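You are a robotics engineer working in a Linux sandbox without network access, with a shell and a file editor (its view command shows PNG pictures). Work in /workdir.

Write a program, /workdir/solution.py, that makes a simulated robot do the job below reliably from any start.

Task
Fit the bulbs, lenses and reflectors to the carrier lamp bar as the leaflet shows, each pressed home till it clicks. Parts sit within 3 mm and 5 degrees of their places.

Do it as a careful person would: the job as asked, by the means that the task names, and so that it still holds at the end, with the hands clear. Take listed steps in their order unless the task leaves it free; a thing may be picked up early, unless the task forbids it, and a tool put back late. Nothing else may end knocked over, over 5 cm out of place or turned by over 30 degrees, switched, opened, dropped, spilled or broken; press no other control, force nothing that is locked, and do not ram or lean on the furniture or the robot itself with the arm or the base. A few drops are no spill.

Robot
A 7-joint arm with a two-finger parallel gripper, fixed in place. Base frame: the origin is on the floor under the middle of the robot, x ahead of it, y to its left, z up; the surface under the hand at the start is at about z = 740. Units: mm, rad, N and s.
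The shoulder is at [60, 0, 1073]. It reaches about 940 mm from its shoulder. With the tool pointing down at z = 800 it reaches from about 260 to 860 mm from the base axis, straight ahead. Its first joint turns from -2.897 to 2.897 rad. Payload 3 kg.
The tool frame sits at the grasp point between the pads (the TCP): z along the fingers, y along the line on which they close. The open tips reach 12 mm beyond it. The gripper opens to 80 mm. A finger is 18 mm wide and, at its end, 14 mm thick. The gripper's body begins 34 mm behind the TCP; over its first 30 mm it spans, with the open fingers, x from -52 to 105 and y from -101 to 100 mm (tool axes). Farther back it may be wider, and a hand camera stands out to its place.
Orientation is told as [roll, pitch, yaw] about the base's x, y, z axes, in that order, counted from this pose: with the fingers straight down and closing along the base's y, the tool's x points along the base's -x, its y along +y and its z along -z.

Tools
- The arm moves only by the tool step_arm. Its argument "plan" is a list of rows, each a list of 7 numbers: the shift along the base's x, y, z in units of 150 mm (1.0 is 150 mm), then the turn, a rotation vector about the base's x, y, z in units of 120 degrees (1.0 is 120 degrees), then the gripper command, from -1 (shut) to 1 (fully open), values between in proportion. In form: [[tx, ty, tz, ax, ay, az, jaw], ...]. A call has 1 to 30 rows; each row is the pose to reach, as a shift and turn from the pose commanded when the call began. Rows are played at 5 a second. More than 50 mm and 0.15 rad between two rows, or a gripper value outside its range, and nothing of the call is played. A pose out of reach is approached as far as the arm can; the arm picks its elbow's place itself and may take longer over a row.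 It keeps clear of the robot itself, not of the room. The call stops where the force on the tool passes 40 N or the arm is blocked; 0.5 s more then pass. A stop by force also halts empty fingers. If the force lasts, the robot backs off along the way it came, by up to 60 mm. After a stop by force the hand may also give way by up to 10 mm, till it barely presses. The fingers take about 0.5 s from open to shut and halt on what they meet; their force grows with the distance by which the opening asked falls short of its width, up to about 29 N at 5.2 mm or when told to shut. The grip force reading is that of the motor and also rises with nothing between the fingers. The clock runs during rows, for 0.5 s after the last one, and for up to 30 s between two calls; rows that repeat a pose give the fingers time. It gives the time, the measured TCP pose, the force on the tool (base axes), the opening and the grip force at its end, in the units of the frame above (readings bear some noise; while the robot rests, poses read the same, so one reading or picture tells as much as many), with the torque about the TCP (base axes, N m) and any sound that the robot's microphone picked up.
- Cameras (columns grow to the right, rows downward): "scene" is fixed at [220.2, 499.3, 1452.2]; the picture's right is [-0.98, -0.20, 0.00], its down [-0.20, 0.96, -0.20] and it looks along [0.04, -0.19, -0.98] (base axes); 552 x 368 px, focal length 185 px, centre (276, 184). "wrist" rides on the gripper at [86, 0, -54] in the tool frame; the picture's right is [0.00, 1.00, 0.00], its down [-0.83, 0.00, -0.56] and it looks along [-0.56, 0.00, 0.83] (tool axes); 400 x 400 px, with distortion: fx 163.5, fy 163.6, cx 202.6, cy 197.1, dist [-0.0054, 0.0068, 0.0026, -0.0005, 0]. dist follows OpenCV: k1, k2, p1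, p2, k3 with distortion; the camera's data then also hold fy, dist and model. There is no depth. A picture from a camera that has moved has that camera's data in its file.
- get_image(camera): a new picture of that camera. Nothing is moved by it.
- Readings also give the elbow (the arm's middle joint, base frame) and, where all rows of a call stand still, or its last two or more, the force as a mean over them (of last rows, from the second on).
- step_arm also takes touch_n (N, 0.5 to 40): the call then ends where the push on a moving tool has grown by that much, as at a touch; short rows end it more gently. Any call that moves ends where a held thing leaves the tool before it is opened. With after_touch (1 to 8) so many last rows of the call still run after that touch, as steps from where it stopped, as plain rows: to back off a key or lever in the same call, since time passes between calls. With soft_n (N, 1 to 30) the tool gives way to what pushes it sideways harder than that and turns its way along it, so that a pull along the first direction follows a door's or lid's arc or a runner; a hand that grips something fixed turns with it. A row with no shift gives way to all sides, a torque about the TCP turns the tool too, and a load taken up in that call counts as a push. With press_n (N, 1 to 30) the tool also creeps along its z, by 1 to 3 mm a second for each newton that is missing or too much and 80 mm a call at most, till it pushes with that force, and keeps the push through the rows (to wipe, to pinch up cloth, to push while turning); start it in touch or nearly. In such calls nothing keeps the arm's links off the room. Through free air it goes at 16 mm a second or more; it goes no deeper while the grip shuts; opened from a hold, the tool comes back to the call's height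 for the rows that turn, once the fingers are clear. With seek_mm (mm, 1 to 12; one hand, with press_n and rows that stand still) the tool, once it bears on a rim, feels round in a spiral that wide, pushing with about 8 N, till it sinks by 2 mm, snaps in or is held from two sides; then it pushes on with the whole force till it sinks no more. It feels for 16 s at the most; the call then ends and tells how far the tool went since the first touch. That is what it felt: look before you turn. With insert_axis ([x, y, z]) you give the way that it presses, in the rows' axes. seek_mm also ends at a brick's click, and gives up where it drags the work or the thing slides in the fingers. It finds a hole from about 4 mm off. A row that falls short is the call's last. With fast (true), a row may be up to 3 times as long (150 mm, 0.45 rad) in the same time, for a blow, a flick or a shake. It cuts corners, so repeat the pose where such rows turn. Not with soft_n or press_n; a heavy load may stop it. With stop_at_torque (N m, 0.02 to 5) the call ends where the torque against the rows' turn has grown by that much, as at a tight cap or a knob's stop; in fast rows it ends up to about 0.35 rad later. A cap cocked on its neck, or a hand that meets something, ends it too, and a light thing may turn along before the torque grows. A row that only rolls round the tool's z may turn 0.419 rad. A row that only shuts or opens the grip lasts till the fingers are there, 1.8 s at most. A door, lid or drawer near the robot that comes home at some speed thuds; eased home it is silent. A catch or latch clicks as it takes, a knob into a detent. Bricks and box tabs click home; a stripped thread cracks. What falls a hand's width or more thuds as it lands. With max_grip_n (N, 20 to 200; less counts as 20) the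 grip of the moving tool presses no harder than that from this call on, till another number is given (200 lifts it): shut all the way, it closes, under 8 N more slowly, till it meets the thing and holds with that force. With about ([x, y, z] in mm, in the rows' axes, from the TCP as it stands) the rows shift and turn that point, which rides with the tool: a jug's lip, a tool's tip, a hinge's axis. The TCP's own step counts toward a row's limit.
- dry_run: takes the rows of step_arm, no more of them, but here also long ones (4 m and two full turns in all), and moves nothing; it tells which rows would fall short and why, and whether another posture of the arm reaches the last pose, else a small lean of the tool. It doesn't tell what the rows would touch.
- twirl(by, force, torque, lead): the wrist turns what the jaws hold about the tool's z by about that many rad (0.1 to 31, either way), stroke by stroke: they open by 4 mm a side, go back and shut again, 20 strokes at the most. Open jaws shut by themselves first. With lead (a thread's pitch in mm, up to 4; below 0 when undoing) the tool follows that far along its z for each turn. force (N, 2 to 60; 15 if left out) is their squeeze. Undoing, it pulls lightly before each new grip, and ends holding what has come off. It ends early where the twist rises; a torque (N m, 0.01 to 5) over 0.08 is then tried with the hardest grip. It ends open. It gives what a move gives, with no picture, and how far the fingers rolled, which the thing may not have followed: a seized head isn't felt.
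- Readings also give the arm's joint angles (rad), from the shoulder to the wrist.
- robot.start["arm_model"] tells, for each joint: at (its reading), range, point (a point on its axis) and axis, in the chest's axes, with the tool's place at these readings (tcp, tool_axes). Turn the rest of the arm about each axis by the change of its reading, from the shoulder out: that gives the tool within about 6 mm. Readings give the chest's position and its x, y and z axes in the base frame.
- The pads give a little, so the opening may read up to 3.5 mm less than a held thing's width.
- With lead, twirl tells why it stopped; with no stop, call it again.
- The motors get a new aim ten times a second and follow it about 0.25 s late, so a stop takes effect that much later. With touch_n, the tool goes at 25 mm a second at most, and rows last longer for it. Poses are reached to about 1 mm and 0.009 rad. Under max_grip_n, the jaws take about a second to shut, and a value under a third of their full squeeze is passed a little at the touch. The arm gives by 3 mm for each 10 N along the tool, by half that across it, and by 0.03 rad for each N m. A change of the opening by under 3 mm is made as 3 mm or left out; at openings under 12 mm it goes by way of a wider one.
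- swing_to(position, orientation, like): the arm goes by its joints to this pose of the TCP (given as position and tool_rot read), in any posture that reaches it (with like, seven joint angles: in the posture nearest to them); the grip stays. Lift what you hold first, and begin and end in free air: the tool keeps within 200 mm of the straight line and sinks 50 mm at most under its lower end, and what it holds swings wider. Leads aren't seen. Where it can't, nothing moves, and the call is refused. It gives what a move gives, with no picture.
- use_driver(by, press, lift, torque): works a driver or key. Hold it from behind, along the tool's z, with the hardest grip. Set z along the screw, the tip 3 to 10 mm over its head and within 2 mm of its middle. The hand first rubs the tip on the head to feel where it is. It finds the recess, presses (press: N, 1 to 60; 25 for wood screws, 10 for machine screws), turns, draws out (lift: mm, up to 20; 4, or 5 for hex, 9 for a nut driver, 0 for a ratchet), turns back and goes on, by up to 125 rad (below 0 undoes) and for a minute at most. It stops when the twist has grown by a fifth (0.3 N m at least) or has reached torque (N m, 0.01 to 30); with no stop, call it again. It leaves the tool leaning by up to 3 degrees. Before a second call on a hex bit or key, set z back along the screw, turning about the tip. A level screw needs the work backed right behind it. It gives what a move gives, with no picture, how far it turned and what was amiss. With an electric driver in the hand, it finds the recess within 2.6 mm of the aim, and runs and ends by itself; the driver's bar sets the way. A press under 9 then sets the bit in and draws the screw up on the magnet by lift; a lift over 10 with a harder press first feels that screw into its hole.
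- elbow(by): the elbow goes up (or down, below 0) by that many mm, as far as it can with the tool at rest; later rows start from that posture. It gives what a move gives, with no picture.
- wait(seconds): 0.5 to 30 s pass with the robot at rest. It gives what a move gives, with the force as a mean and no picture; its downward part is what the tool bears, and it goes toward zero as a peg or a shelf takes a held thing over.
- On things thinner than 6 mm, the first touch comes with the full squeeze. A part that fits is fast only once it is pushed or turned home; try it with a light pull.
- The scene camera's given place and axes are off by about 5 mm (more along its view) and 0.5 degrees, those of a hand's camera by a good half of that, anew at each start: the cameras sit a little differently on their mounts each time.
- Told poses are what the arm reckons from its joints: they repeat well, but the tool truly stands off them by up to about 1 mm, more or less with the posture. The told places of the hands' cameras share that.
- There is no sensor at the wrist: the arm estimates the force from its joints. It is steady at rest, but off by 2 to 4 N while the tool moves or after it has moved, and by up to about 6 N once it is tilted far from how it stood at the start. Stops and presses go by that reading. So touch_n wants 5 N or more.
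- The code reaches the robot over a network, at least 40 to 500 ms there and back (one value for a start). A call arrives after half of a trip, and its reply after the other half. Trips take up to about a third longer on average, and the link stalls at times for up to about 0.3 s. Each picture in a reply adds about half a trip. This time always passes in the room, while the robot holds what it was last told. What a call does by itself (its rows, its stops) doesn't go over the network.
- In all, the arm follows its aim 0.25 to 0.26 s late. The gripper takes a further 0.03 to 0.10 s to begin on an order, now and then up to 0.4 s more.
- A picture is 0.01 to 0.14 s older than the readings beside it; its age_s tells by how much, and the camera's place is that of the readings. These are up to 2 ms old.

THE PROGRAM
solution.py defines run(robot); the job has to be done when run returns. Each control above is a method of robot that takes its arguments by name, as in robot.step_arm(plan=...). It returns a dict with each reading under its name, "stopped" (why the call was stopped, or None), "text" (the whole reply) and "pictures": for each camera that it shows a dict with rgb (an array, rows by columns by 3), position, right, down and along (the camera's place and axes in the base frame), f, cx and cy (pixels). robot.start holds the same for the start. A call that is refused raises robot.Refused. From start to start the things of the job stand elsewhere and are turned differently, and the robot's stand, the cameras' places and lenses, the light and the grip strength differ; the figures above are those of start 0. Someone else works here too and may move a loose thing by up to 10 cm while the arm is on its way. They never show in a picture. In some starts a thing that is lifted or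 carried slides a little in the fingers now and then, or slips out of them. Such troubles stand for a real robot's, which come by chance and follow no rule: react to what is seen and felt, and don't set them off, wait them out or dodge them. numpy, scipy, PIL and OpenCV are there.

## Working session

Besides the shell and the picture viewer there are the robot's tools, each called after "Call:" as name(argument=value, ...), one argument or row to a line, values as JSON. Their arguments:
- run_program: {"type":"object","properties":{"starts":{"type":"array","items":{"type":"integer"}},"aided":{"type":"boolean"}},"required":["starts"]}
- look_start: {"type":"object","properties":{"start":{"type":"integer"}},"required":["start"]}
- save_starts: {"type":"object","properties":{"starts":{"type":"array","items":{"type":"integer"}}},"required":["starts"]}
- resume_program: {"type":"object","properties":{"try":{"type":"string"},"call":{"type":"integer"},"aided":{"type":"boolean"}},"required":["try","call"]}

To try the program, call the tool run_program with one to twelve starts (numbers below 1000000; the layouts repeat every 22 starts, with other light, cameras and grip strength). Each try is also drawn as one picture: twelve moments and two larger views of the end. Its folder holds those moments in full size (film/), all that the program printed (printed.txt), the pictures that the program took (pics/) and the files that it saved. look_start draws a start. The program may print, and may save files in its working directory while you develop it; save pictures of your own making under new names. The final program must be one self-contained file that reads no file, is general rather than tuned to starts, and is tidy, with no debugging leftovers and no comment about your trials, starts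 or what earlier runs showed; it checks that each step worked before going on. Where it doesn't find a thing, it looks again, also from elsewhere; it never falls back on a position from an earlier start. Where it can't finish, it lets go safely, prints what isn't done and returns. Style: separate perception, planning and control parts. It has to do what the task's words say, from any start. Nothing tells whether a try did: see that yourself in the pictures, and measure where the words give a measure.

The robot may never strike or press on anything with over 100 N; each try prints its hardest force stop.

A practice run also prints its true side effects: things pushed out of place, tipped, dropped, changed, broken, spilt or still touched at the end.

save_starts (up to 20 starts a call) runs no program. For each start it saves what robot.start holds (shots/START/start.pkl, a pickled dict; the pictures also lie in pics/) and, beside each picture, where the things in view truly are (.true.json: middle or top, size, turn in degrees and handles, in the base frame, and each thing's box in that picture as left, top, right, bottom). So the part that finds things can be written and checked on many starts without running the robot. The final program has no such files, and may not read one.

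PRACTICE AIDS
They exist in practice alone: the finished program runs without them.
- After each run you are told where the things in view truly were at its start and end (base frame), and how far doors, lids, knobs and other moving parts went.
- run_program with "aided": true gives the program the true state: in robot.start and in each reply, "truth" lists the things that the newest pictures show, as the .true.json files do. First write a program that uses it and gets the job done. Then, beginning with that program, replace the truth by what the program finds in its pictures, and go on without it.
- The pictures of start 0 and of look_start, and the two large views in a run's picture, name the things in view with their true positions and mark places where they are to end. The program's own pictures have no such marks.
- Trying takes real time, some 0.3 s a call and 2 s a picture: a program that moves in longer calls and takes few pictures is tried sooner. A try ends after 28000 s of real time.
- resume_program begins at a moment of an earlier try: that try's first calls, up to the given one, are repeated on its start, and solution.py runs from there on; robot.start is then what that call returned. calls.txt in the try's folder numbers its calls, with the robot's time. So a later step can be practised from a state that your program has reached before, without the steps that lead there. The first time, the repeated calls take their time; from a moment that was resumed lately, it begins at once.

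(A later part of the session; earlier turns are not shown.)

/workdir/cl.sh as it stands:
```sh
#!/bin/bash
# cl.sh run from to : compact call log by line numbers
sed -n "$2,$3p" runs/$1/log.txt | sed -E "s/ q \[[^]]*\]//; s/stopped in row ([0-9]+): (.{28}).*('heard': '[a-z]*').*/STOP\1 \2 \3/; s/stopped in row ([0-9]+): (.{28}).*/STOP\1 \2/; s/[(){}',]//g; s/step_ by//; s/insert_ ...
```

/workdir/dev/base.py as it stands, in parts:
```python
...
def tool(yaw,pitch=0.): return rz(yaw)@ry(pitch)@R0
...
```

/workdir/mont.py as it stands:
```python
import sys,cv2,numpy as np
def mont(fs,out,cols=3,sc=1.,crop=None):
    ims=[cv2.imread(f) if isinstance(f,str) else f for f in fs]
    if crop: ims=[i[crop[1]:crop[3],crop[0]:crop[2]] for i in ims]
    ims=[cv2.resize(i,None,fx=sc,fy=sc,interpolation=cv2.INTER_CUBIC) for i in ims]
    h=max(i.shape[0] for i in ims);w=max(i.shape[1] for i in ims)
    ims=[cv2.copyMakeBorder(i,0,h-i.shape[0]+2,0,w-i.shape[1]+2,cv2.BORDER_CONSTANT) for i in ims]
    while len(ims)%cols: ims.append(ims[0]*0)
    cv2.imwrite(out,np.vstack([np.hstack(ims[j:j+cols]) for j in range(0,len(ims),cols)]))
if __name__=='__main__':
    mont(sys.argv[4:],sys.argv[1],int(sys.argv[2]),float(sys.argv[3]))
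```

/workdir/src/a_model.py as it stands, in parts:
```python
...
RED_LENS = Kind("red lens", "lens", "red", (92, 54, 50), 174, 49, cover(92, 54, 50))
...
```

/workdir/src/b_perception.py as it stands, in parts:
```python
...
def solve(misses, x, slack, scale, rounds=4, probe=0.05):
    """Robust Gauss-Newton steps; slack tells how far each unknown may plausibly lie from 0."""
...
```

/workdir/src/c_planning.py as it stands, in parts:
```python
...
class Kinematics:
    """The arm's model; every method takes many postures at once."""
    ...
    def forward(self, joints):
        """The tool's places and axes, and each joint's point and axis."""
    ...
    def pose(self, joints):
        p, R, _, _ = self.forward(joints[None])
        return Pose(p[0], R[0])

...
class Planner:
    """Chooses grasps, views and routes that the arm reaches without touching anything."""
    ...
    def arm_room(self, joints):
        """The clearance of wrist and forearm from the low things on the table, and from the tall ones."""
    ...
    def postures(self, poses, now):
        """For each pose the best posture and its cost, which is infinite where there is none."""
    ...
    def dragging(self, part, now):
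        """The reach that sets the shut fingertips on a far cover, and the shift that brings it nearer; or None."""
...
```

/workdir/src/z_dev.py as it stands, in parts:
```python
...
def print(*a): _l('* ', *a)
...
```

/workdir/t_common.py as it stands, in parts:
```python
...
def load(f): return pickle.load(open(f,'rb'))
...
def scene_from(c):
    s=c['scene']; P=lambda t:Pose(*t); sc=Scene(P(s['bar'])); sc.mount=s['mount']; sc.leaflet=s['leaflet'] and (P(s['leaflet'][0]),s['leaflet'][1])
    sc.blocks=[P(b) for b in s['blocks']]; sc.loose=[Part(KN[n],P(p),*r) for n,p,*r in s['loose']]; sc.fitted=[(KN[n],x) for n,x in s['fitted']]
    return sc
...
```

Call:
run_program(
  starts=[100,101,108,47,112,113,114,115,116,117,118,119],
)

```text
start 100: the program ran to its end; ended at 889 s after 544 calls; force stops 0; side effects: none; picture: runs/023_start100/film.png
truly, at the start (base frame, mm): carrier lamp bar middle [554.0, 412.0, 759.0], turned -45.0 degrees; large bulb middle [616.0, 69.0, 749.0], turned -57.0 degrees; amber bulb middle [534.0, 588.0, 749.0], turned -165.0 degrees; small bulb middle [463.0, 209.0, 747.0], turned -27.0 degrees; large bulb middle [790.0, 452.0, 749.0], turned 75.0 degrees; amber bulb middle [407.0, 279.0, 749.0], turned 23.0 degrees; round reflector middle [200.0, 455.0, 746.0], turned 63.0 degrees; red lens middle [258.0, 550.0, 765.0], turned 30.0 degrees; amber lens middle [246.0, 715.0, 765.0], turned -113.0 degrees; round reflector middle [718.0, 65.0, 746.0], turned -36.0 degrees; red lens middle [902.0, 177.0, 765.0], turned 29.0 degrees; amber lens middle [663.0, 157.0, 765.0], turned -37.0 degrees; bulb block middle [532.0, 250.0, 747.0], turned -45.0 degrees
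truly, at the end (base frame, mm): carrier lamp bar middle [554.0, 413.0, 759.0], turned -45.0 degrees; round reflector middle [486.0, 480.0, 770.0], turned 122.0 degrees; red lens middle [431.0, 536.0, 789.0], turned -45.0 degrees; amber lens middle [373.0, 593.0, 789.0], turned -45.0 degrees; round reflector middle [621.0, 345.0, 770.0], turned -81.0 degrees; red lens middle [677.0, 289.0, 789.0], turned 135.0 degrees; amber lens middle [734.0, 232.0, 789.0], turned -45.0 degrees; leaflet middle [652.0, 668.0, 873.0], turned -44.0 degrees; bulb block middle [532.0, 250.0, 747.0], turned -45.0 degrees; bulb block middle [391.0, 391.0, 747.0], turned -45.0 degrees
12 fitted; calls 544 sim 889 cpu 33

start 101: the program ran to its end; ended at 2588 s after 1325 calls; force stops 1, the hardest at 40 N; side effects: none; picture: runs/023_start101/film.png
truly, at the start (base frame, mm): carrier lamp bar middle [448.0, 448.0, 759.0], turned -45.0 degrees; small bulb middle [304.0, 487.0, 747.0], turned -143.0 degrees; large bulb middle [387.0, 215.0, 749.0], turned -40.0 degrees; amber bulb middle [250.0, 359.0, 749.0], turned -82.0 degrees; large bulb middle [549.0, 208.0, 749.0], turned -85.0 degrees; amber bulb middle [347.0, 248.0, 749.0], turned 113.0 degrees; round reflector middle [161.0, 523.0, 746.0], turned 140.0 degrees; red lens middle [149.0, 764.0, 765.0], turned 173.0 degrees; amber lens middle [366.0, 772.0, 765.0], turned 71.0 degrees; round reflector middle [659.0, 368.0, 746.0], turned -123.0 degrees; red lens middle [903.0, 297.0, 765.0], turned -70.0 degrees; amber lens middle [802.0, 233.0, 765.0], turned 146.0 degrees; bulb block middle [285.0, 426.0, 747.0], turned -45.0 degrees
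truly, at the end (base frame, mm): carrier lamp bar middle [448.0, 449.0, 759.0], turned -45.0 degrees; small bulb middle [555.0, 341.0, 785.0], turned 53.0 degrees; large bulb middle [586.0, 310.0, 789.0], turned -133.0 degrees; round reflector middle [381.0, 517.0, 770.0], turned -151.0 degrees; red lens middle [326.0, 573.0, 789.0], turned 135.0 degrees; amber lens middle [269.0, 630.0, 789.0], turned 135.0 degrees; round reflector middle [659.0, 368.0, 746.0], turned -123.0 degrees; red lens middle [903.0, 297.0, 765.0], turned -70.0 degrees; amber lens middle [628.0, 268.0, 789.0], turned 135.0 degrees; leaflet middle [654.0, 627.0, 873.0], turned -55.0 degrees
10 fitted; calls 1325 sim 2588 cpu 144

start 108: the program ran to its end; ended at 1047 s after 570 calls; force stops 0; side effects: none; picture: runs/023_start108/film.png
truly, at the start (base frame, mm): carrier lamp bar middle [375.0, 474.0, 759.0], turned -45.0 degrees; small bulb middle [435.0, 542.0, 747.0], turned 34.0 degrees; large bulb middle [378.0, 351.0, 749.0], turned -110.0 degrees; amber bulb middle [311.0, 227.0, 750.0], turned 16.0 degrees; small bulb middle [97.0, 435.0, 747.0], turned 12.0 degrees; large bulb middle [420.0, 126.0, 749.0], turned -86.0 degrees; amber bulb middle [725.0, 322.0, 749.0], turned 95.0 degrees; round reflector middle [29.0, 776.0, 746.0], turned -94.0 degrees; red lens middle [80.0, 555.0, 765.0], turned -109.0 degrees; amber lens middle [-12.0, 633.0, 765.0], turned -90.0 degrees; round reflector middle [513.0, 163.0, 746.0], turned -34.0 degrees; red lens middle [497.0, 69.0, 765.0], turned -43.0 degrees; amber lens middle [643.0, 89.0, 765.0], turned -124.0 degrees; bulb block middle [356.0, 285.0, 747.0], turned -45.0 degrees
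truly, at the end (base frame, mm): carrier lamp bar middle [375.0, 473.0, 759.0], turned -45.0 degrees; round reflector middle [308.0, 542.0, 770.0], turned -170.0 degrees; red lens middle [253.0, 597.0, 789.0], turned -45.0 degrees; amber lens middle [196.0, 655.0, 789.0], turned -45.0 degrees; round reflector middle [443.0, 405.0, 770.0], turned 87.0 degrees; red lens middle [498.0, 349.0, 789.0], turned -45.0 degrees; amber lens middle [554.0, 292.0, 789.0], turned -45.0 degrees; leaflet middle [535.0, 667.0, 873.0], turned -50.0 degrees; bulb block middle [214.0, 426.0, 747.0], turned -45.0 degrees; bulb block middle [356.0, 285.0, 747.0], turned -45.0 degrees
12 fitted; calls 570 sim 1046 cpu 33

start 47: the program ran to its end; ended at 1017 s after 616 calls; force stops 0; side effects: none; picture: runs/023_start47/film.png
truly, at the start (base frame, mm): carrier lamp bar middle [558.0, 483.0, 759.0], turned -44.0 degrees; small bulb middle [438.0, 735.0, 747.0], turned 71.0 degrees; large bulb middle [497.0, 260.0, 749.0], turned -81.0 degrees; amber bulb middle [294.0, 639.0, 749.0], turned -147.0 degrees; small bulb middle [561.0, 347.0, 747.0], turned 27.0 degrees; large bulb middle [657.0, 256.0, 749.0], turned -64.0 degrees; amber bulb middle [698.0, 148.0, 749.0], turned -137.0 degrees; round reflector middle [348.0, 814.0, 746.0], turned 15.0 degrees; red lens middle [265.0, 546.0, 765.0], turned 159.0 degrees; amber lens middle [207.0, 697.0, 765.0], turned 105.0 degrees; round reflector middle [599.0, 178.0, 746.0], turned -180.0 degrees; red lens middle [821.0, 379.0, 765.0], turned 134.0 degrees; amber lens middle [814.0, 231.0, 765.0], turned -100.0 degrees; bulb block middle [391.0, 462.0, 747.0], turned -45.0 degrees
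truly, at the end (base frame, mm): carrier lamp bar middle [558.0, 484.0, 759.0], turned -44.0 degrees; round reflector middle [490.0, 551.0, 770.0], turned -95.0 degrees; red lens middle [434.0, 605.0, 789.0], turned 136.0 degrees; amber lens middle [376.0, 662.0, 789.0], turned 136.0 degrees; round reflector middle [627.0, 416.0, 770.0], turned -59.0 degrees; red lens middle [683.0, 362.0, 789.0], turned 135.0 degrees; amber lens middle [741.0, 305.0, 789.0], turned -44.0 degrees; bulb block middle [532.0, 321.0, 747.0], turned -45.0 degrees; bulb block middle [391.0, 462.0, 747.0], turned -45.0 degrees; leaflet middle [719.0, 701.0, 873.0], turned -49.0 degrees
12 fitted; calls 616 sim 1016 cpu 39

start 112: the program ran to its end; ended at 860 s after 525 calls; force stops 0; side effects: none; picture: runs/023_start112/film.png
truly, at the start (base frame, mm): carrier lamp bar middle [382.0, 533.0, 759.0], turned -48.0 degrees; small bulb middle [253.0, 299.0, 747.0], turned -25.0 degrees; large bulb middle [161.0, 561.0, 749.0], turned 150.0 degrees; amber bulb middle [350.0, 374.0, 749.0], turned -125.0 degrees; small bulb middle [197.0, 334.0, 747.0], turned -31.0 degrees; large bulb middle [575.0, 144.0, 749.0], turned -8.0 degrees; amber bulb middle [323.0, 449.0, 749.0], turned 45.0 degrees; round reflector middle [76.0, 433.0, 746.0], turned 4.0 degrees; red lens middle [-22.0, 614.0, 765.0], turned 56.0 degrees; amber lens middle [29.0, 713.0, 765.0], turned 69.0 degrees; round reflector middle [551.0, -1.0, 746.0], turned -24.0 degrees; red lens middle [529.0, 227.0, 765.0], turned 128.0 degrees; amber lens middle [657.0, 218.0, 765.0], turned -132.0 degrees; bulb block middle [356.0, 285.0, 747.0], turned -45.0 degrees; bulb block middle [214.0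, 426.0, 747.0], turned -45.0 degrees; leaflet middle [588.0, 629.0, 873.0], turned -52.0 degrees
truly, at the end (base frame, mm): carrier lamp bar middle [383.0, 532.0, 759.0], turned -48.0 degrees; round reflector middle [319.0, 603.0, 770.0], turned 165.0 degrees; red lens middle [267.0, 661.0, 789.0], turned 132.0 degrees; amber lens middle [213.0, 722.0, 789.0], turned 132.0 degrees; round reflector middle [447.0, 460.0, 770.0], turned 108.0 degrees; red lens middle [499.0, 402.0, 789.0], turned 132.0 degrees; amber lens middle [553.0, 341.0, 789.0], turned -48.0 degrees; leaflet middle [588.0, 629.0, 873.0], turned -52.0 degrees; bulb block middle [214.0, 426.0, 747.0], turned -45.0 degrees; bulb block middle [356.0, 285.0, 747.0], turned -45.0 degrees
12 fitted; calls 525 sim 859 cpu 28

start 113: the program ran to its end; ended at 902 s after 581 calls; force stops 0; side effects: none; picture: runs/023_start113/film.png
truly, at the start (base frame, mm): carrier lamp bar middle [558.0, 483.0, 759.0], turned -44.0 degrees; small bulb middle [438.0, 735.0, 747.0], turned 71.0 degrees; large bulb middle [497.0, 260.0, 749.0], turned -81.0 degrees; amber bulb middle [294.0, 639.0, 749.0], turned -147.0 degrees; small bulb middle [561.0, 347.0, 747.0], turned 27.0 degrees; large bulb middle [657.0, 256.0, 749.0], turned -64.0 degrees; amber bulb middle [698.0, 148.0, 749.0], turned -137.0 degrees; round reflector middle [348.0, 814.0, 746.0], turned 15.0 degrees; red lens middle [265.0, 546.0, 765.0], turned 159.0 degrees; amber lens middle [207.0, 697.0, 765.0], turned 105.0 degrees; round reflector middle [599.0, 178.0, 746.0], turned -180.0 degrees; red lens middle [821.0, 379.0, 765.0], turned 134.0 degrees; amber lens middle [814.0, 231.0, 765.0], turned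 -100.0 degrees; bulb block middle [532.0, 321.0, 747.0], turned -45.0 degrees; bulb block middle [391.0, 462.0, 747.0], turned -45.0 degrees
truly, at the end (base frame, mm): carrier lamp bar middle [558.0, 483.0, 759.0], turned -44.0 degrees; round reflector middle [490.0, 551.0, 770.0], turned -64.0 degrees; red lens middle [434.0, 605.0, 789.0], turned 136.0 degrees; amber lens middle [376.0, 662.0, 789.0], turned 136.0 degrees; round reflector middle [627.0, 416.0, 770.0], turned -59.0 degrees; red lens middle [683.0, 362.0, 789.0], turned 135.0 degrees; amber lens middle [741.0, 305.0, 789.0], turned -45.0 degrees; bulb block middle [532.0, 321.0, 747.0], turned -45.0 degrees; bulb block middle [391.0, 462.0, 747.0], turned -45.0 degrees; leaflet middle [719.0, 701.0, 873.0], turned -49.0 degrees
12 fitted; calls 581 sim 902 cpu 43

start 114: the program ran to its end; ended at 836 s after 517 calls; force stops 0; side effects: none; picture: runs/023_start114/film.png
truly, at the start (base frame, mm): carrier lamp bar middle [561.0, 336.0, 759.0], turned -45.0 degrees; small bulb middle [157.0, 591.0, 747.0], turned -47.0 degrees; large bulb middle [378.0, 415.0, 749.0], turned -77.0 degrees; amber bulb middle [661.0, 110.0, 749.0], turned -109.0 degrees; large bulb middle [384.0, 217.0, 749.0], turned -138.0 degrees; amber bulb middle [618.0, 392.0, 749.0], turned -72.0 degrees; round reflector middle [470.0, 611.0, 746.0], turned 93.0 degrees; red lens middle [254.0, 416.0, 765.0], turned 20.0 degrees; amber lens middle [182.0, 485.0, 765.0], turned 142.0 degrees; round reflector middle [854.0, 34.0, 746.0], turned 79.0 degrees; red lens middle [736.0, -22.0, 765.0], turned -127.0 degrees; amber lens middle [649.0, 17.0, 765.0], turned -6.0 degrees; bulb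 block middle [391.0, 320.0, 747.0], turned -45.0 degrees; bulb block middle [532.0, 179.0, 747.0], turned -45.0 degrees; leaflet middle [754.0, 471.0, 873.0], turned -40.0 degrees
truly, at the end (base frame, mm): carrier lamp bar middle [561.0, 336.0, 759.0], turned -45.0 degrees; round reflector middle [493.0, 404.0, 770.0], turned 32.0 degrees; red lens middle [438.0, 459.0, 789.0], turned -45.0 degrees; amber lens middle [381.0, 516.0, 789.0], turned 135.0 degrees; round reflector middle [629.0, 268.0, 770.0], turned 110.0 degrees; red lens middle [684.0, 213.0, 789.0], turned -45.0 degrees; amber lens middle [741.0, 156.0, 789.0], turned -45.0 degrees; leaflet middle [754.0, 471.0, 873.0], turned -40.0 degrees; bulb block middle [532.0, 179.0, 747.0], turned -45.0 degrees; bulb block middle [391.0, 320.0, 747.0], turned -45.0 degrees
12 fitted; calls 517 sim 836 cpu 32

start 115: the program ran to its end; ended at 1012 s after 575 calls; force stops 0; side effects: none; picture: runs/023_start115/film.png
truly, at the start (base frame, mm): carrier lamp bar middle [534.0, 332.0, 759.0], turned -46.0 degrees; amber bulb middle [578.0, 481.0, 749.0], turned -120.0 degrees; small bulb middle [750.0, 223.0, 747.0], turned -19.0 degrees; large bulb middle [616.0, 399.0, 749.0], turned -46.0 degrees; amber bulb middle [526.0, 130.0, 749.0], turned 36.0 degrees; round reflector middle [435.0, 611.0, 746.0], turned 166.0 degrees; red lens middle [163.0, 576.0, 765.0], turned -4.0 degrees; amber lens middle [508.0, 523.0, 765.0], turned -64.0 degrees; round reflector middle [897.0, 238.0, 746.0], turned -29.0 degrees; red lens middle [678.0, -5.0, 765.0], turned -146.0 degrees; amber lens middle [783.0, 36.0, 765.0], turned 59.0 degrees; bulb block middle [482.0, 151.0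, 747.0], turned -64.0 degrees
truly, at the end (base frame, mm): carrier lamp bar middle [534.0, 332.0, 759.0], turned -46.0 degrees; round reflector middle [467.0, 401.0, 770.0], turned 106.0 degrees; red lens middle [413.0, 457.0, 789.0], turned -46.0 degrees; amber lens middle [356.0, 515.0, 789.0], turned -46.0 degrees; round reflector middle [601.0, 264.0, 770.0], turned -71.0 degrees; red lens middle [655.0, 208.0, 789.0], turned -46.0 degrees; amber lens middle [712.0, 150.0, 789.0], turned 134.0 degrees; leaflet middle [744.0, 532.0, 873.0], turned -49.0 degrees; bulb block middle [391.0, 320.0, 747.0], turned -45.0 degrees; bulb block middle [482.0, 151.0, 747.0], turned -64.0 degrees
12 fitted; calls 575 sim 1012 cpu 37

start 116: the program ran to its end; ended at 939 s after 551 calls; force stops 0; side effects: none; picture: runs/023_start116/film.png
truly, at the start (base frame, mm): carrier lamp bar middle [481.0, 542.0, 759.0], turned -43.0 degrees; small bulb middle [325.0, 435.0, 747.0], turned 84.0 degrees; large bulb middle [637.0, 545.0, 749.0], turned -20.0 degrees; amber bulb middle [439.0, 313.0, 749.0], turned -132.0 degrees; small bulb middle [502.0, 640.0, 747.0], turned -85.0 degrees; large bulb middle [730.0, 283.0, 749.0], turned -117.0 degrees; amber bulb middle [413.0, 369.0, 749.0], turned -109.0 degrees; round reflector middle [166.0, 798.0, 746.0], turned 44.0 degrees; red lens middle [251.0, 601.0, 765.0], turned 68.0 degrees; amber lens middle [122.0, 667.0, 765.0], turned 44.0 degrees; round reflector middle [789.0, 387.0, 746.0], turned 55.0 degrees; red lens middle [594.0, 194.0, 765.0], turned 37.0 degrees; amber lens middle [764.0, 145.0, 765.0], turned 84.0 degrees; bulb block middle [497.0, 356.0, 747.0], turned -45.0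 degrees; bulb block middle [356.0, 497.0, 747.0], turned -45.0 degrees
truly, at the end (base frame, mm): carrier lamp bar middle [481.0, 542.0, 759.0], turned -43.0 degrees; round reflector middle [410.0, 607.0, 770.0], turned 151.0 degrees; red lens middle [353.0, 660.0, 789.0], turned 137.0 degrees; amber lens middle [294.0, 715.0, 789.0], turned 137.0 degrees; round reflector middle [551.0, 476.0, 770.0], turned -97.0 degrees; red lens middle [608.0, 423.0, 789.0], turned 137.0 degrees; amber lens middle [668.0, 368.0, 789.0], turned 137.0 degrees; bulb block middle [356.0, 497.0, 747.0], turned -45.0 degrees; bulb block middle [497.0, 356.0, 747.0], turned -45.0 degrees; leaflet middle [748.0, 651.0, 873.0], turned -47.0 degrees
12 fitted; calls 551 sim 939 cpu 36

start 117: the program ran to its end; ended at 979 s after 544 calls; force stops 0; side effects: none; picture: runs/023_start117/film.png
truly, at the start (base frame, mm): carrier lamp bar middle [377.0, 448.0, 759.0], turned -45.0 degrees; small bulb middle [431.0, 538.0, 747.0], turned -86.0 degrees; large bulb middle [332.0, 385.0, 750.0], turned -43.0 degrees; amber bulb middle [147.0, 393.0, 749.0], turned -87.0 degrees; small bulb middle [367.0, 362.0, 747.0], turned 122.0 degrees; large bulb middle [479.0, 482.0, 749.0], turned 95.0 degrees; amber bulb middle [319.0, 240.0, 749.0], turned 109.0 degrees; round reflector middle [163.0, 786.0, 746.0], turned 119.0 degrees; red lens middle [18.0, 594.0, 765.0], turned 108.0 degrees; amber lens middle [-14.0, 772.0, 765.0], turned 64.0 degrees; round reflector middle [685.0, 245.0, 746.0], turned 53.0 degrees; red lens middle [427.0, 157.0, 765.0], turned -104.0 degrees; amber lens middle [673.0, 131.0, 765.0], turned 133.0 degrees; bulb block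 middle [214.0, 426.0, 747.0], turned -45.0 degrees; bulb block middle [356.0, 285.0, 747.0], turned -45.0 degrees; leaflet middle [593.0, 599.0, 873.0], turned -37.0 degrees
truly, at the end (base frame, mm): carrier lamp bar middle [377.0, 447.0, 759.0], turned -45.0 degrees; round reflector middle [309.0, 515.0, 770.0], turned 74.0 degrees; red lens middle [254.0, 570.0, 789.0], turned 135.0 degrees; amber lens middle [197.0, 628.0, 789.0], turned 135.0 degrees; round reflector middle [445.0, 379.0, 770.0], turned 158.0 degrees; red lens middle [500.0, 324.0, 789.0], turned -45.0 degrees; amber lens middle [557.0, 266.0, 789.0], turned 135.0 degrees; leaflet middle [593.0, 599.0, 873.0], turned -37.0 degrees; bulb block middle [356.0, 285.0, 747.0], turned -45.0 degrees; bulb block middle [214.0, 426.0, 747.0], turned -45.0 degrees
12 fitted; calls 544 sim 979 cpu 35

start 118: the program ran to its end; ended at 906 s after 511 calls; force stops 0; side effects: none; picture: runs/023_start118/film.png
truly, at the start (base frame, mm): carrier lamp bar middle [473.0, 335.0, 759.0], turned -44.0 degrees; large bulb middle [568.0, 363.0, 749.0], turned -106.0 degrees; small bulb middle [339.0, 205.0, 747.0], turned 150.0 degrees; large bulb middle [679.0, 313.0, 749.0], turned -33.0 degrees; amber bulb middle [750.0, 293.0, 749.0], turned -99.0 degrees; round reflector middle [303.0, 670.0, 746.0], turned 12.0 degrees; red lens middle [138.0, 465.0, 765.0], turned 49.0 degrees; amber lens middle [166.0, 789.0, 765.0], turned 175.0 degrees; round reflector middle [594.0, 30.0, 746.0], turned 121.0 degrees; red lens middle [491.0, 84.0, 765.0], turned -22.0 degrees; amber lens middle [783.0, 104.0, 765.0], turned -111.0 degrees; bulb block middle [426.0, 214.0,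 747.0], turned -45.0 degrees
truly, at the end (base frame, mm): carrier lamp bar middle [473.0, 335.0, 759.0], turned -44.0 degrees; round reflector middle [404.0, 402.0, 770.0], turned 13.0 degrees; red lens middle [348.0, 456.0, 789.0], turned 136.0 degrees; amber lens middle [290.0, 512.0, 789.0], turned 136.0 degrees; round reflector middle [543.0, 269.0, 770.0], turned 77.0 degrees; red lens middle [599.0, 215.0, 789.0], turned -44.0 degrees; amber lens middle [657.0, 158.0, 789.0], turned -44.0 degrees; leaflet middle [604.0, 584.0, 873.0], turned -50.0 degrees; bulb block middle [426.0, 214.0, 747.0], turned -45.0 degrees; bulb block middle [285.0, 356.0, 747.0], turned -45.0 degrees
12 fitted; calls 511 sim 905 cpu 28

start 119: the program ran to its end; ended at 807 s after 513 calls; force stops 0; side effects: none; picture: runs/023_start119/film.png
truly, at the start (base frame, mm): carrier lamp bar middle [518.0, 377.0, 759.0], turned -45.0 degrees; small bulb middle [466.0, 326.0, 747.0], turned 95.0 degrees; large bulb middle [575.0, 459.0, 749.0], turned 157.0 degrees; amber bulb middle [499.0, 541.0, 749.0], turned -159.0 degrees; small bulb middle [794.0, 197.0, 747.0], turned -17.0 degrees; large bulb middle [438.0, 179.0, 749.0], turned -153.0 degrees; amber bulb middle [757.0, 256.0, 749.0], turned -68.0 degrees; round reflector middle [154.0, 647.0, 746.0], turned 59.0 degrees; red lens middle [258.0, 456.0, 765.0], turned -97.0 degrees; amber lens middle [353.0, 739.0, 765.0], turned -139.0 degrees; round reflector middle [670.0, 364.0, 746.0], turned 60.0 degrees; red lens middle [608.0, 108.0, 765.0], turned -64.0 degrees; amber lens middle [853.0, 72.0, 765.0], turned 168.0 degrees; bulb block middle [356.0, 356.0, 747.0], turned -45.0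 degrees; bulb block middle [497.0, 214.0, 747.0], turned -45.0 degrees; leaflet middle [632.0, 618.0, 873.0], turned -44.0 degrees
truly, at the end (base frame, mm): carrier lamp bar middle [518.0, 378.0, 759.0], turned -45.0 degrees; round reflector middle [451.0, 446.0, 770.0], turned 119.0 degrees; red lens middle [396.0, 501.0, 789.0], turned -45.0 degrees; amber lens middle [338.0, 558.0, 789.0], turned 135.0 degrees; round reflector middle [586.0, 310.0, 770.0], turned -22.0 degrees; red lens middle [641.0, 254.0, 789.0], turned -45.0 degrees; amber lens middle [698.0, 197.0, 789.0], turned 135.0 degrees; leaflet middle [632.0, 618.0, 873.0], turned -44.0 degrees; bulb block middle [356.0, 356.0, 747.0], turned -45.0 degrees; bulb block middle [497.0, 214.0, 747.0], turned -45.0 degrees
12 fitted; calls 513 sim 807 cpu 31
```

```bash
cd /workdir; python summ.py runs/023_start* | cut -c1-260
```

```text
023_start100 (touch 0.8 tip 0.1)mp|mp|mp|mp|mp|p|p|p|p|p|mp|p|
023_start101 (touch 0.9 tip 1.1)p|mp|mp|p|sp|s|p|p|p|p|CD
    611: right red lens: the fingertips did not find the surface where it was seen
   CD
    645: right red lens: the fingertips did not find the surface where it was seen
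   CD
    727: right red lens: the fingertips did not find the surface where it was seen
   CD
    822: right red lens: the fingertips did not find the surface where it was seen
   CD
    900: right red lens: the fingertips did not find the surface where it was seen
   CD
    982: right red lens: the fingertips did not find the surface where it was seen
   CD
    1077: right red lens: the fingertips did not find the surface where it was seen
   CD
    1155: right red lens: the fingertips did not find the surface where it was seen
   CD
    1236: right red lens: the fingertips did not find the surface where it was seen
   CD
    1331: right red lens: the fingertips did not find the surface where it was seen
   CD
    1408: right red lens: the fingertips did not find the surface where it was seen
   CD
    1490: right red lens: the fingertips did not find the surface where it was seen
   CD
    1586: right red lens: the fingertips did not find the surface where it was seen
   CD
    1663: right red lens: the fingertips did not find the surface where it was seen
   CD
    1745: right red lens: the fingertips did not find the surface where it was seen
   CD
    1841: right red lens: the fingertips did not find the surface where it was seen
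   
    1843: Stopped: the right red lens could not be fitted.
   
    1847: Not done: right red lens, right reflector
   
023_start108 (touch 4.1 tip 2.0)mp|mp|msp|mp|mp
    443: right large bulb: the large bulb did not click, 2.7 mm over its seat
   mp|mp|p|p|p|p|p|p|
023_start112 (touch 0.8 tip 1.3)mp|mp|p|mp|mp|p|s|p|mp|p|p|p|
023_start113 (touch 0.6 tip 0.4)mp|
    157: left large bulb: the large bulb is not between the fingers
   (x166)p|mp|p|mp|mp|p|p|mp|p|CD(touch 0.6 tip 28.9)
    766:red lens [200 82 25] tilt 0 None p|p|
023_start114 (touch 0.9 tip 1.1)(x50)(x58)
    77: left amber bulb: the amber bulb is not where it was
   msp|mp|p|mp|p|mp|p|p|p|p|p|p|
023_start115 (touch 0.9 tip 0.9)(x53)(x61)mp|R167p|mp|mp|mp|
    467: right small bulb: the small bulb is not between the fingers
   (x476)mp|p|p|p|p|p|mp|
023_start116 (touch 0.5 tip 0.7)(x50)
    72: left amber bulb: the amber bulb is not between the fingers
   (x81)p|mp|mp|p|mp|p|p|p|mp|p|p|mp|
023_start117 R28R32(touch 1.1 tip 0.9)mp|mp|mp|mp|mp|mp|p|p|p|p|p|sp|
023_start118 (touch 0.7 tip 0.8)mp|mp|mp|p|mp|mp|p|p|p|p|p|p|
023_start119 (touch 1.0 tip 0.8)msp|mp|mp|mp|p|mp|p|p|p|p|p|p|
023_start47 (touch 1.1 tip 0.5)(x53)mp|mp|mp|
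    317: right amber bulb: the amber bulb is not where it was
   p|mp|
    476: right small bulb: the small bulb is not between the fingers
   (x485)mp|p|p|mp|p|CD(touch 0.5 tip 28.9)
    825:red lens [200 80 25] tilt 0 None p|p|
```

```bash
cd /workdir && ./cl.sh 023_start101 575 650; echo; ./cl.sh 023_start108 30 52; grep -n "= touch" runs/023_start108/log.txt
```

```text
  #391 769s  [-0.0 -0.0 -2.2]  p [629.0 267.1 800.1] F [-11.2 -7.0 24.3] w 54.0  heard: snap
  #392 771s  [0.0 0.0 8.7]  p [629.0 267.1 800.1] F [1.1 -1.5 2.9] w 54.0  
= insert amber lens off [0.4 -0.3 0.2]
  #393 772s  [0.0 0.0 0.0]  p [628.5 268.1 799.2] F [1.0 1.5 -0.5] w 62.0  
  #394 774s  [0.0 0.0 54.6]  p [628.4 268.1 853.2] F [0.2 -0.1 -0.8] w 62.0  
> confirm amber lens 1
> check_bar
> travel cost 0.0 [476.1 476.4 990.6] z [-0.31 -0.31 -0.9] 80.0
  #395 776s swing dq 0.02  p [475.8 476.3 990.8] F [0.5 1.1 0.5] w 62.0  
  #396 778s  [0.0 0.0 0.0]  p [476.0 476.4 991.0] F [0.9 0.6 0.2] w 80.0  
  #398 pic
= bar [448.6 448.5] -45.11 [] 2
> fit red lens 1
> search red lens
> inspect red lens [905.2 299.2 765.3] 110 q0.97
> travel cost 0.4 [838.5 311.5 829.7] z [0.27 -0.05 -0.96] 80.0
  #399 783s swing dq 0.02  p [545.7 344.4 1161.3] F [0.2 1.4 -1.2] w 80.0  
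  #400 786s swing dq 0.07  p [838.4 312.0 829.4] F [-0.2 1.0 -0.6] w 80.0  
  #402 pic
= inspect True red lens [903.6 297.9 765.3] q0.96 None
> make_ready red lens [903.6 297.9 765.3] 110 q0.96 1
> move_part red lens [903.6 297.9 765.3] 110 q0.96
> move_part red lens [903.6 297.9 765.3] 110 q0.96
> clear_away   red lens [903.6 297.9 765.3] 110 q0.96
> drag red lens [903.6 297.9 765.3] 110 q0.96 cost 2.3 [918.1 287.0 809.2] z [0.82 -0.01 -0.57] 0.0 
> touch cost 2.3 [918.1 287.0 809.2] z [0.82 -0.01 -0.57] 0.0
> travel cost 2.3 [918.1 287.0 809.2] z [0.82 -0.01 -0.57] 0.0
  #403 794s swing dq 0.07  p [918.1 287.1 848.1] F [-0.6 0.5 -0.8] w 80.0  
  #404 795s  [0.0 0.0 0.0]  p [918.0 287.0 847.7] F [-0.9 0.3 -1.1] w 0.0  
  #405 798s  [0.1 -0.0 -28.5] touch_n: 7.0 p [922.1 282.6 829.8] F [-1.4 1.1 -1.5] w 0.0  the forearm leant on something up to 31 N:  hardest press of base trunk or arm s
> feel_down [918.1 287.0 809.2] 8.0
  #406 799s  [-4.0 4.4 -28.6] touch_n: 5.0 p [924.1 283.5 830.6] F [-1.7 0.9 -1.9] w 0.0 STOP5 the arm was blocked forearm
= felt 21.4
! TROUBLE in touch the fingertips did not find the surface where it was seen call 406
! TROUBLE in drag the fingertips did not find the surface where it was seen call 406
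! TROUBLE in make_ready the fingertips did not find the surface where it was seen call 406
*  right red lens: the fingertips did not find the surface where it was seen
> free_hand
  #407 801s  [0.0 0.0 0.0]  p [924.0 283.5 830.6] F [-1.7 0.9 -1.9] w 10.0  the forearm leant on something up to 9 N:  hardest press of base trunk or arm so far: 43 N
  #408 802s  [0.0 0.0 19.4]  p [923.1 283.3 849.9] F [-1.3 1.1 -2.0] w 10.0  hardest press of base trunk or arm so far: 43 N
> check_bar
> travel cost 0.0 [476.1 476.4 990.6] z [-0.31 -0.31 -0.9] 80.0
  #409 806s swing dq 0.01  p [676.9 409.6 1040.6] F [0.6 0.8 0.0] w 10.0  hardest press of base trunk or arm so far: 43 N
  #410 808s swing dq 0.01  p [476.2 476.5 991.2] F [0.3 0.0 -0.1] w 10.0  hardest press of base trunk or arm so far: 43 N
  #411 810s  [0.0 0.0 0.0]  p [476.7 476.2 990.6] F [0.9 0.1 0.2] w 79.5  hardest press of base trunk or arm so far: 43 N
  #413 pic
= bar [448.4 448.7] -45.15 [] 2
> search red lens
> inspect red lens [903.6 297.9 765.3] 110 q0.96
> travel cost 0.4 [837.0 310.3 829.7] z [0.27 -0.05 -0.96] 80.0
  #414 816s swing dq 0.02  p [545.8 343.2 1161.0] F [-0.2 1.8 -0.1] w 79.5  hardest press of base trunk or arm so far: 43 N
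  #415 818s swing dq 0.07  p [836.9 310.1 829.8] F [-0.1 1.6 -1.0] w 79.5  hardest press of base trunk or arm so far: 43 N
  #417 pic
= inspect True red lens [903.7 298.1 765.3] q0.96 None
> make_ready red lens [903.7 298.1 765.3] 110 q0.96 1
> move_part red lens [903.7 298.1 765.3] 110 q0.96
> move_part red lens [903.7 298.1 765.3] 110 q0.96
> clear_away   red lens [903.7 298.1 765.3] 110 q0.96
> drag red lens [903.7 298.1 765.3] 110 q0.96 cost 2.3 [918.2 287.2 809.2] z [0.82 -0.01 -0.57] 0.0 
> touch cost 2.3 [918.2 287.2 809.2] z [0.82 -0.01 -0.57] 0.0
> travel cost 2.3 [918.2 287.2 809.2] z [0.82 -0.01 -0.57] 0.0
  #418 826s swing dq 0.06  p [918.0 287.4 847.4] F [-1.5 1.2 -1.0] w 79.5  hardest press of base trunk or arm so far: 43 N
  #419 828s  [0.0 0.0 0.0]  p [918.2 286.9 848.0] F [-1.3 1.1 -1.6] w 0.0  hardest press of base trunk or arm so far: 43 N
  #420 830s  [-0.0 0.3 -28.8] touch_n: 7.0 p [921.4 285.4 831.3] F [-1.2 0.9 -1.3] w 0.0  the forearm leant on something up to 34 N:  hardest press of base trunk or arm s
> feel_down [918.2 287.2 809.2] 8.0
  #421 831s  [-3.1 1.8 -29.1] touch_n: 5.0 p [922.7 286.6 831.4] F [-1.4 1.6 -0.4] w 0.0 STOP4 the arm was blocked forearm
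= felt 22.2
! TROUBLE in touch the fingertips did not find the surface where it was seen call 421
! TROUBLE in drag the fingertips did not find the surface where it was seen call 421
! TROUBLE in make_ready the fingertips did not find the surface where it was seen call 421
*  right red lens: the fingertips did not find the surface where it was seen
> free_hand
  #422 833s  [0.0 0.0 0.0]  p [922.5 286.8 831.4] F [-1.4 1.6 -0.4] w 10.0  the forearm leant on something up to 9 N:  hardest press of base trunk or arm so far: 43 N
  #423 834s  [0.0 0.0 18.7]  p [922.4 286.8 850.5] F [-0.9 0.9 -2.3] w 10.0  hardest press of base trunk or arm so far: 43 N
> check_bar
> travel cost 0.0 [476.1 476.4 990.6] z [-0.31 -0.31 -0.9] 80.0

> travel cost 0.0 [374.4 473.4 773.4] z [0.0 0.0 -1.0] 0.0
  #28 49s swing dq 0.02  p [374.6 474.0 817.5] F [0.3 0.2 1.8] w 79.9  
  #29 50s  [0.0 0.0 0.0]  p [374.6 473.9 817.7] F [0.4 0.0 2.0] w 0.0  
  #30 53s  [-0.2 -0.5 -34.3] touch_n: 7.0 p [374.9 473.3 783.1] F [0.7 0.7 1.2] w 0.0  
> feel_down [374.4 473.4 773.4] 8.0
  #31 55s  [-0.5 0.1 -17.7] touch_n: 5.0 p [374.6 473.0 777.5] F [0.8 -1.6 5.0] w 0.0 STOP9 the force on the tool change
  #32 57s  [-0.2 0.4 -12.1] touch_n: 5.0 p [374.5 472.9 777.5] F [0.7 -1.6 4.8] w 0.0 STOP3 the force on the tool change
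= felt 4.1
= touch 4.1 tip 2.0
  #33 58s  [0.0 0.0 42.0]  p [374.5 473.2 819.0] F [-0.1 0.5 0.3] w 0.0  
> check_bar
> travel cost 0.0 [402.9 501.4 991.5] z [-0.31 -0.31 -0.9] 80.0
  #34 65s swing dq 0.03  p [403.6 501.8 991.6] F [0.1 1.3 0.0] w 0.0  
  #35 67s  [0.0 0.0 0.0]  p [403.1 501.8 992.2] F [0.6 1.1 -0.2] w 79.5  
  #37 pic
= bar [374.4 473.3] -45.42 [] 12
= survey bar [374.4 473.3 741.2] -45.4 mount [0.9 0.5 -2.2] leaflet [464.0 608.0 741.0] 213 blocks 2 [reflector 0.93 small bulb 0.94 large bulb 0.93 red lens 0.97 red len
> fit amber bulb -1
> search amber bulb
> inspect amber bulb [311.3 228.9 750.7] 94 q0.79
> travel cost 0.0 [361.4 274.6 830.6] z [-0.2 -0.19 -0.96] 80.0
  #38 72s swing dq 0.04  p [361.9 275.2 830.9] F [1.3 1.3 0.9] w 79.5  
  #40 pic
38:= touch 4.1 tip 2.0
```

```bash
cd /workdir && sed -n 603,606p runs/023_start101/log.txt | cut -c1-420; ./cl.sh 023_start108 405 450
```

```text
  #404 795s step_ by [0.0, 0.0, 0.0]  p [918.0, 287.0, 847.7] F [-0.9, 0.3, -1.1] w 0.0 q [0.4, 1.4, -0.3, 0.8, -0.6, 0.2, -2.6]  
  #405 798s step_ by [0.1, -0.0, -28.5] {'touch_n': 7.0} p [922.1, 282.6, 829.8] F [-1.4, 1.1, -1.5] w 0.0 q [0.4, 1.5, -0.3, 0.6, -0.6, 0.2, -2.6]  {'the forearm leant on something, up to 31 N': '', 'hardest press of base, trunk or arm so far': '31 N'}
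> feel_down [918.1, 287.0, 809.2] 8.0
  #406 799s step_ by [-4.0, 4.4, -28.6] {'touch_n': 5.0} p [924.1, 283.5, 830.6] F [-1.7, 0.9, -1.9] w 0.0 q [0.4, 1.5, -0.3, 0.6, -0.6, 0.2, -2.6] stopped in row 5: the arm was blocked (forearm on something outside);  {'the forearm leant on something, up to 43 N': '', 'hardest press of base, trunk or arm so far': '43 N', 'stopped in row 5': 'the arm was blocked (forearm on something outside); the commanded pose is n
  #269 507s  [0.0 0.0 0.0]  p [639.6 324.6 830.6] F [0.8 -0.8 1.5] w 79.5  
  #271 pic
= inspect True large bulb [632.1 258.3 750.7] q0.93 None
> take large bulb [632.1 258.3 750.7] -66 q0.93 cost 0.0 [635.4 251.0 757.2] z [-0.29 0.64 -0.71] 37
> travel cost 0.0 [635.4 251.0 757.2] z [-0.29 0.64 -0.71] 37
  #272 511s swing dq 0.01  p [640.0 287.3 846.7] F [0.0 -1.8 1.9] w 79.5  
  #273 513s swing dq 0.02  p [635.9 250.7 825.4] F [0.9 1.5 2.6] w 79.5  
  #274 515s  [0.0 0.0 0.0]  p [635.8 250.7 825.3] F [0.9 1.5 2.6] w 37.0  
  #276 pic
  #277 520s  [-0.4 0.3 -64.1] touch_n: 7.0 p [635.3 251.8 761.3] F [-1.3 1.9 2.3] w 37.0  
  #278 521s  [0.1 -0.8 -0.1]  p [635.7 250.9 761.9] F [0.7 2.5 2.4] w 37.0  
  #279 523s  [-0.3 0.1 -0.7]  p [634.7 250.9 760.4] F [0.5 -0.7 3.3] w 37.0  
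> feel_down [635.4 251.0 755.7] 4.0
  #280 525s  [0.7 0.1 -8.7] touch_n: 5.0 p [636.2 250.5 756.7] F [0.6 -0.8 1.5] w 37.0 STOP8 the force on the tool change
  #281 527s  [-0.8 0.5 -5.0] touch_n: 5.0 p [635.1 250.8 757.0] F [1.2 -1.0 1.2] w 37.0 STOP4 the force on the tool change
= felt 1.3
  #282 528s  [0.3 0.2 1.5]  p [635.9 251.4 758.3] F [0.5 0.2 0.8] w 37.0  
  #283 529s  [-0.5 -0.4 0.2]  p [634.9 250.7 758.2] F [-0.3 -0.8 2.8] w 37.0  
  #284 530s  [0.0 0.0 0.0]  p [634.8 250.6 758.0] F [-0.2 -0.7 2.9] w 17.5  
  #285 532s  [0.0 0.0 68.8]  p [634.3 250.4 827.3] F [-0.5 1.1 2.1] w 17.5  
> travel cost 1.1 [506.5 334.2 798.3] z [0.7 -0.07 -0.71] 27
  #286 535s swing dq 0.06  p [512.0 262.9 943.4] F [1.5 0.0 3.0] w 17.5  
  #287 538s swing dq 0.03  p [507.0 334.0 843.8] F [0.1 -0.2 1.2] w 17.5  
> insert [506.5 334.2 798.3]
  #288 540s  [-0.5 0.2 -27.5] touch_n: 7.0 p [506.4 334.6 815.9] F [0.8 1.0 1.9] w 17.5  
> feel_down [506.5 334.2 798.3] 4.0
  #289 545s  [0.1 -0.4 -21.6] touch_n: 9.0 p [506.0 334.2 801.1] F [-0.2 -0.4 3.3] w 17.5 STOP20 the force on the tool change
  #290 546s  [0.5 0.0 -6.8] touch_n: 9.0 p [506.0 334.6 801.0] F [2.1 1.2 1.5] w 17.5 STOP5 the force on the tool change
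= felt 2.7
> push
  #291 548s  [-0.0 -0.0 -2.2]  p [506.0 334.5 801.0] F [1.8 0.4 6.0] w 17.5  
  #292 549s  [-0.0 -0.0 -2.2]  p [505.9 334.4 801.0] F [1.0 -0.6 13.7] w 17.5  
  #293 550s  [-0.0 -0.0 -2.2]  p [505.8 334.4 800.9] F [0.4 -1.2 18.5] w 17.5  
  #294 552s  [-0.0 -0.0 -2.2]  p [505.7 334.4 800.9] F [-0.2 -1.7 23.7] w 17.5  
  #295 553s  [-0.0 -0.0 -2.2]  p [505.7 334.4 800.9] F [-0.7 -2.2 28.7] w 17.5  
  #296 554s  [-0.0 -0.0 -2.2]  p [505.6 334.3 800.8] F [-1.1 -2.8 33.8] w 17.5  
  #297 555s  [0.0 0.0 12.0]  p [506.0 334.5 801.0] F [2.4 0.4 6.8] w 17.5  
! TROUBLE in insert the large bulb did not click 2.7 mm over its seat call 297
*  right large bulb: the large bulb did not click 2.7 mm over its seat
> free_hand
  #298 557s  [0.0 0.0 44.4]  p [505.8 334.4 843.6] F [1.3 -0.4 -0.5] w 17.5  
> lay cost 0.0 [627.6 221.3 756.7] z [-0.66 -0.26 -0.71] 31.0
> travel cost 0.0 [627.6 221.3 756.7] z [-0.66 -0.26 -0.71] 31.0
  #299 561s swing dq 0.03  p [448.0 215.0 1013.4] F [-0.2 0.1 2.6] w 17.5  
  #300 564s swing dq 0.01  p [628.1 221.7 824.8] F [-1.0 1.2 1.7] w 17.5  
  #301 567s  [-0.5 -0.4 -60.1] touch_n: 7.0 p [627.3 221.3 764.9] F [1.7 0.1 3.5] w 17.5  
```

View /workdir/runs/023_start101/film.png

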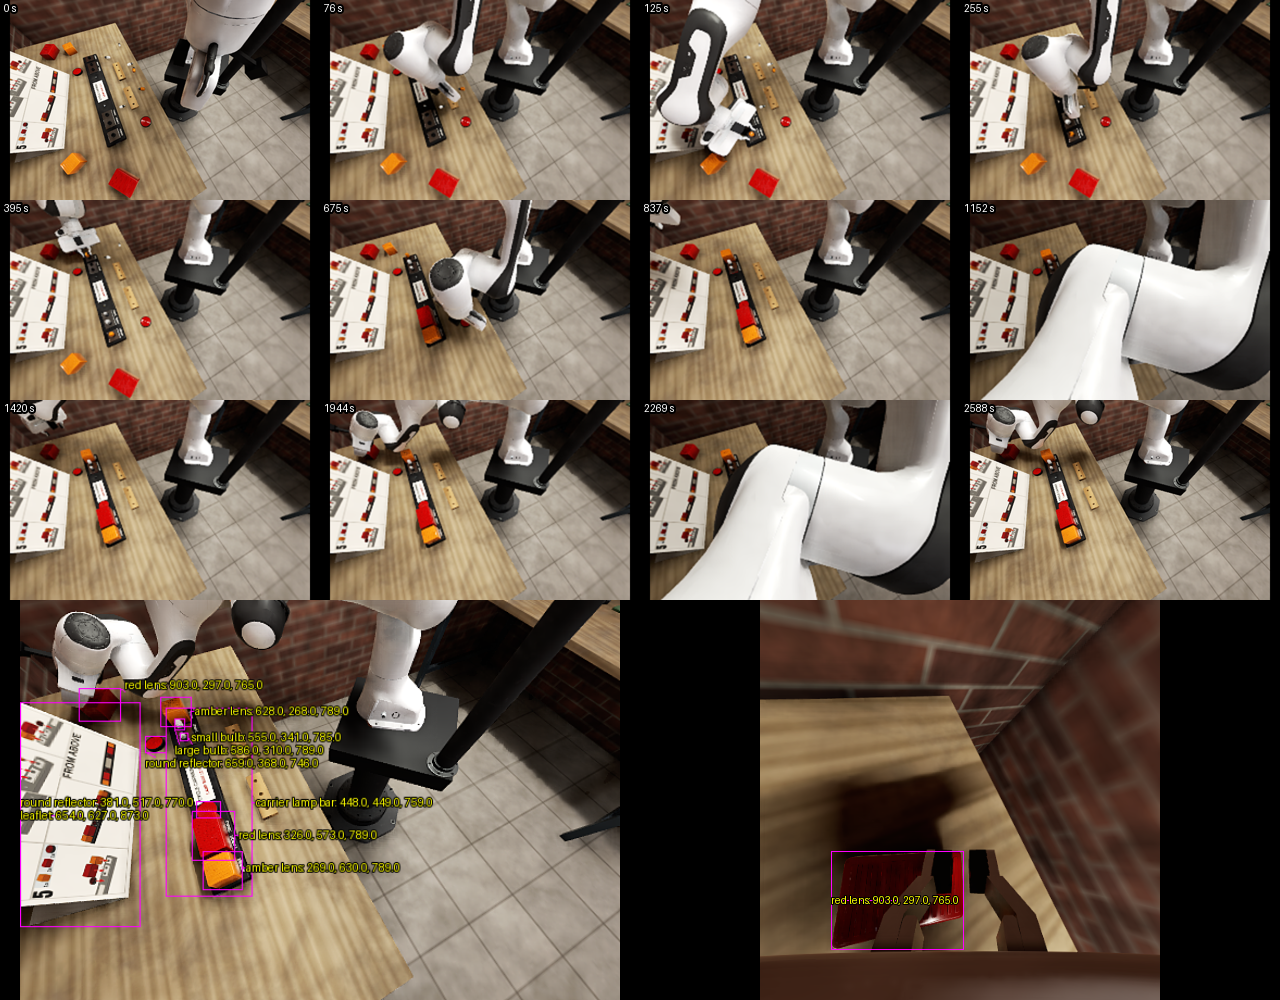

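```bash
cd /workdir && export OMP_NUM_THREADS=1 OPENBLAS_NUM_THREADS=1 && ls runs/023_start101 | grep -v '^p_'; sed -n 403,408p runs/023_start101/calls.txt | cut -c1-400; grep -l "leant on" runs/*/log.txt; cat > t_fa.py <<'EOF'
from t_common import *
st=pickle.load(open('shots/13/start.pkl','rb')); K=Kinematics(st)
print(np.round(K.points),np.round(K.axes,2),K.at,K.tool.p)
c=load('runs/023_start101/p_0402.pkl'); sc=scene_from(c); pl=Planner(K,sc)
part=[p for p in sc.loose if p.kind is RED_LENS][0]
reach,shift=pl.dragging(part,np.array(c['joints']))
print(reach.pose.p,shift,reach.posture)
j,_=pl.postures([reach.pose],np.array(c['joints'])); print('plan',j.round(2),pl.arm_room(j))
q,ok=K.solve(np.array([[922.1,282.6,829.8]]),reach.pose.R[None],np.array([[0.4,1.5,-0.3,0.6,-0.6,0.2,-2.6]])); print(q.round(2),ok,pl.arm_room(q))
p,R,pts,ax=K.forward(q); print(pts.round(),ax.round(2))
EOF
python t_fa.py
```

```text
calls.txt
film
film.png
log.txt
pics
printed.txt
solution.py
403 793.5 s swing_to
404 795.4 s step_arm
405 797.5 s step_arm
406 799.3 s step_arm
407 800.8 s step_arm
408 802.3 s step_arm
runs/023_start101/log.txt
[[  60.    0. 1073.]
 [  60.    0. 1073.]
 [  31.  -63. 1382.]
 [  64.   10. 1400.]
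 [ 220.  354. 1289.]
 [ 220.  354. 1289.]
 [ 256.  434. 1182.]] [[ 0.    0.    1.  ]
 [-0.91  0.42  0.  ]
 [-0.09 -0.2   0.98]
 [-0.91  0.41 -0.  ]
 [ 0.36  0.8  -0.48]
 [-0.91  0.41  0.  ]
 [-0.   -0.   -1.  ]] [ 1.13900e+00 -2.21310e-01  6.63000e-03  2.28935e+00  2.09000e-03
  1.07530e+00  1.14476e+00] [ 255.92664  433.5024  1081.8    ]
[907.40207254 306.73446471 804.79564368] [-30.14332849 -63.17736737  -0.        ] [ 0.26440021  1.40762233  0.15511412  0.73533693 -0.33079993  0.2257012
 -2.96243474]
plan [[ 0.28  1.49  0.14  0.63 -0.28  0.25 -3.  ]] [5.25022171]
[[ 0.21  1.46  0.25  0.63 -0.36  0.29 -3.03]] [ True] [30.02055732]
[[[  60.    0. 1073.]
  [  60.    0. 1073.]
  [ 367.   66. 1107.]
  [ 371.   88. 1028.]
  [ 729.  204.  914.]
  [ 729.  204.  914.]
  [ 855.  259.  901.]]] [[[ 0.    0.    1.  ]
  [-0.21  0.98  0.  ]
  [ 0.97  0.21  0.11]
  [-0.23  0.94  0.24]
  [ 0.82  0.32 -0.48]
  [-0.4   0.91 -0.08]
  [ 0.67  0.24 -0.71]]]
```

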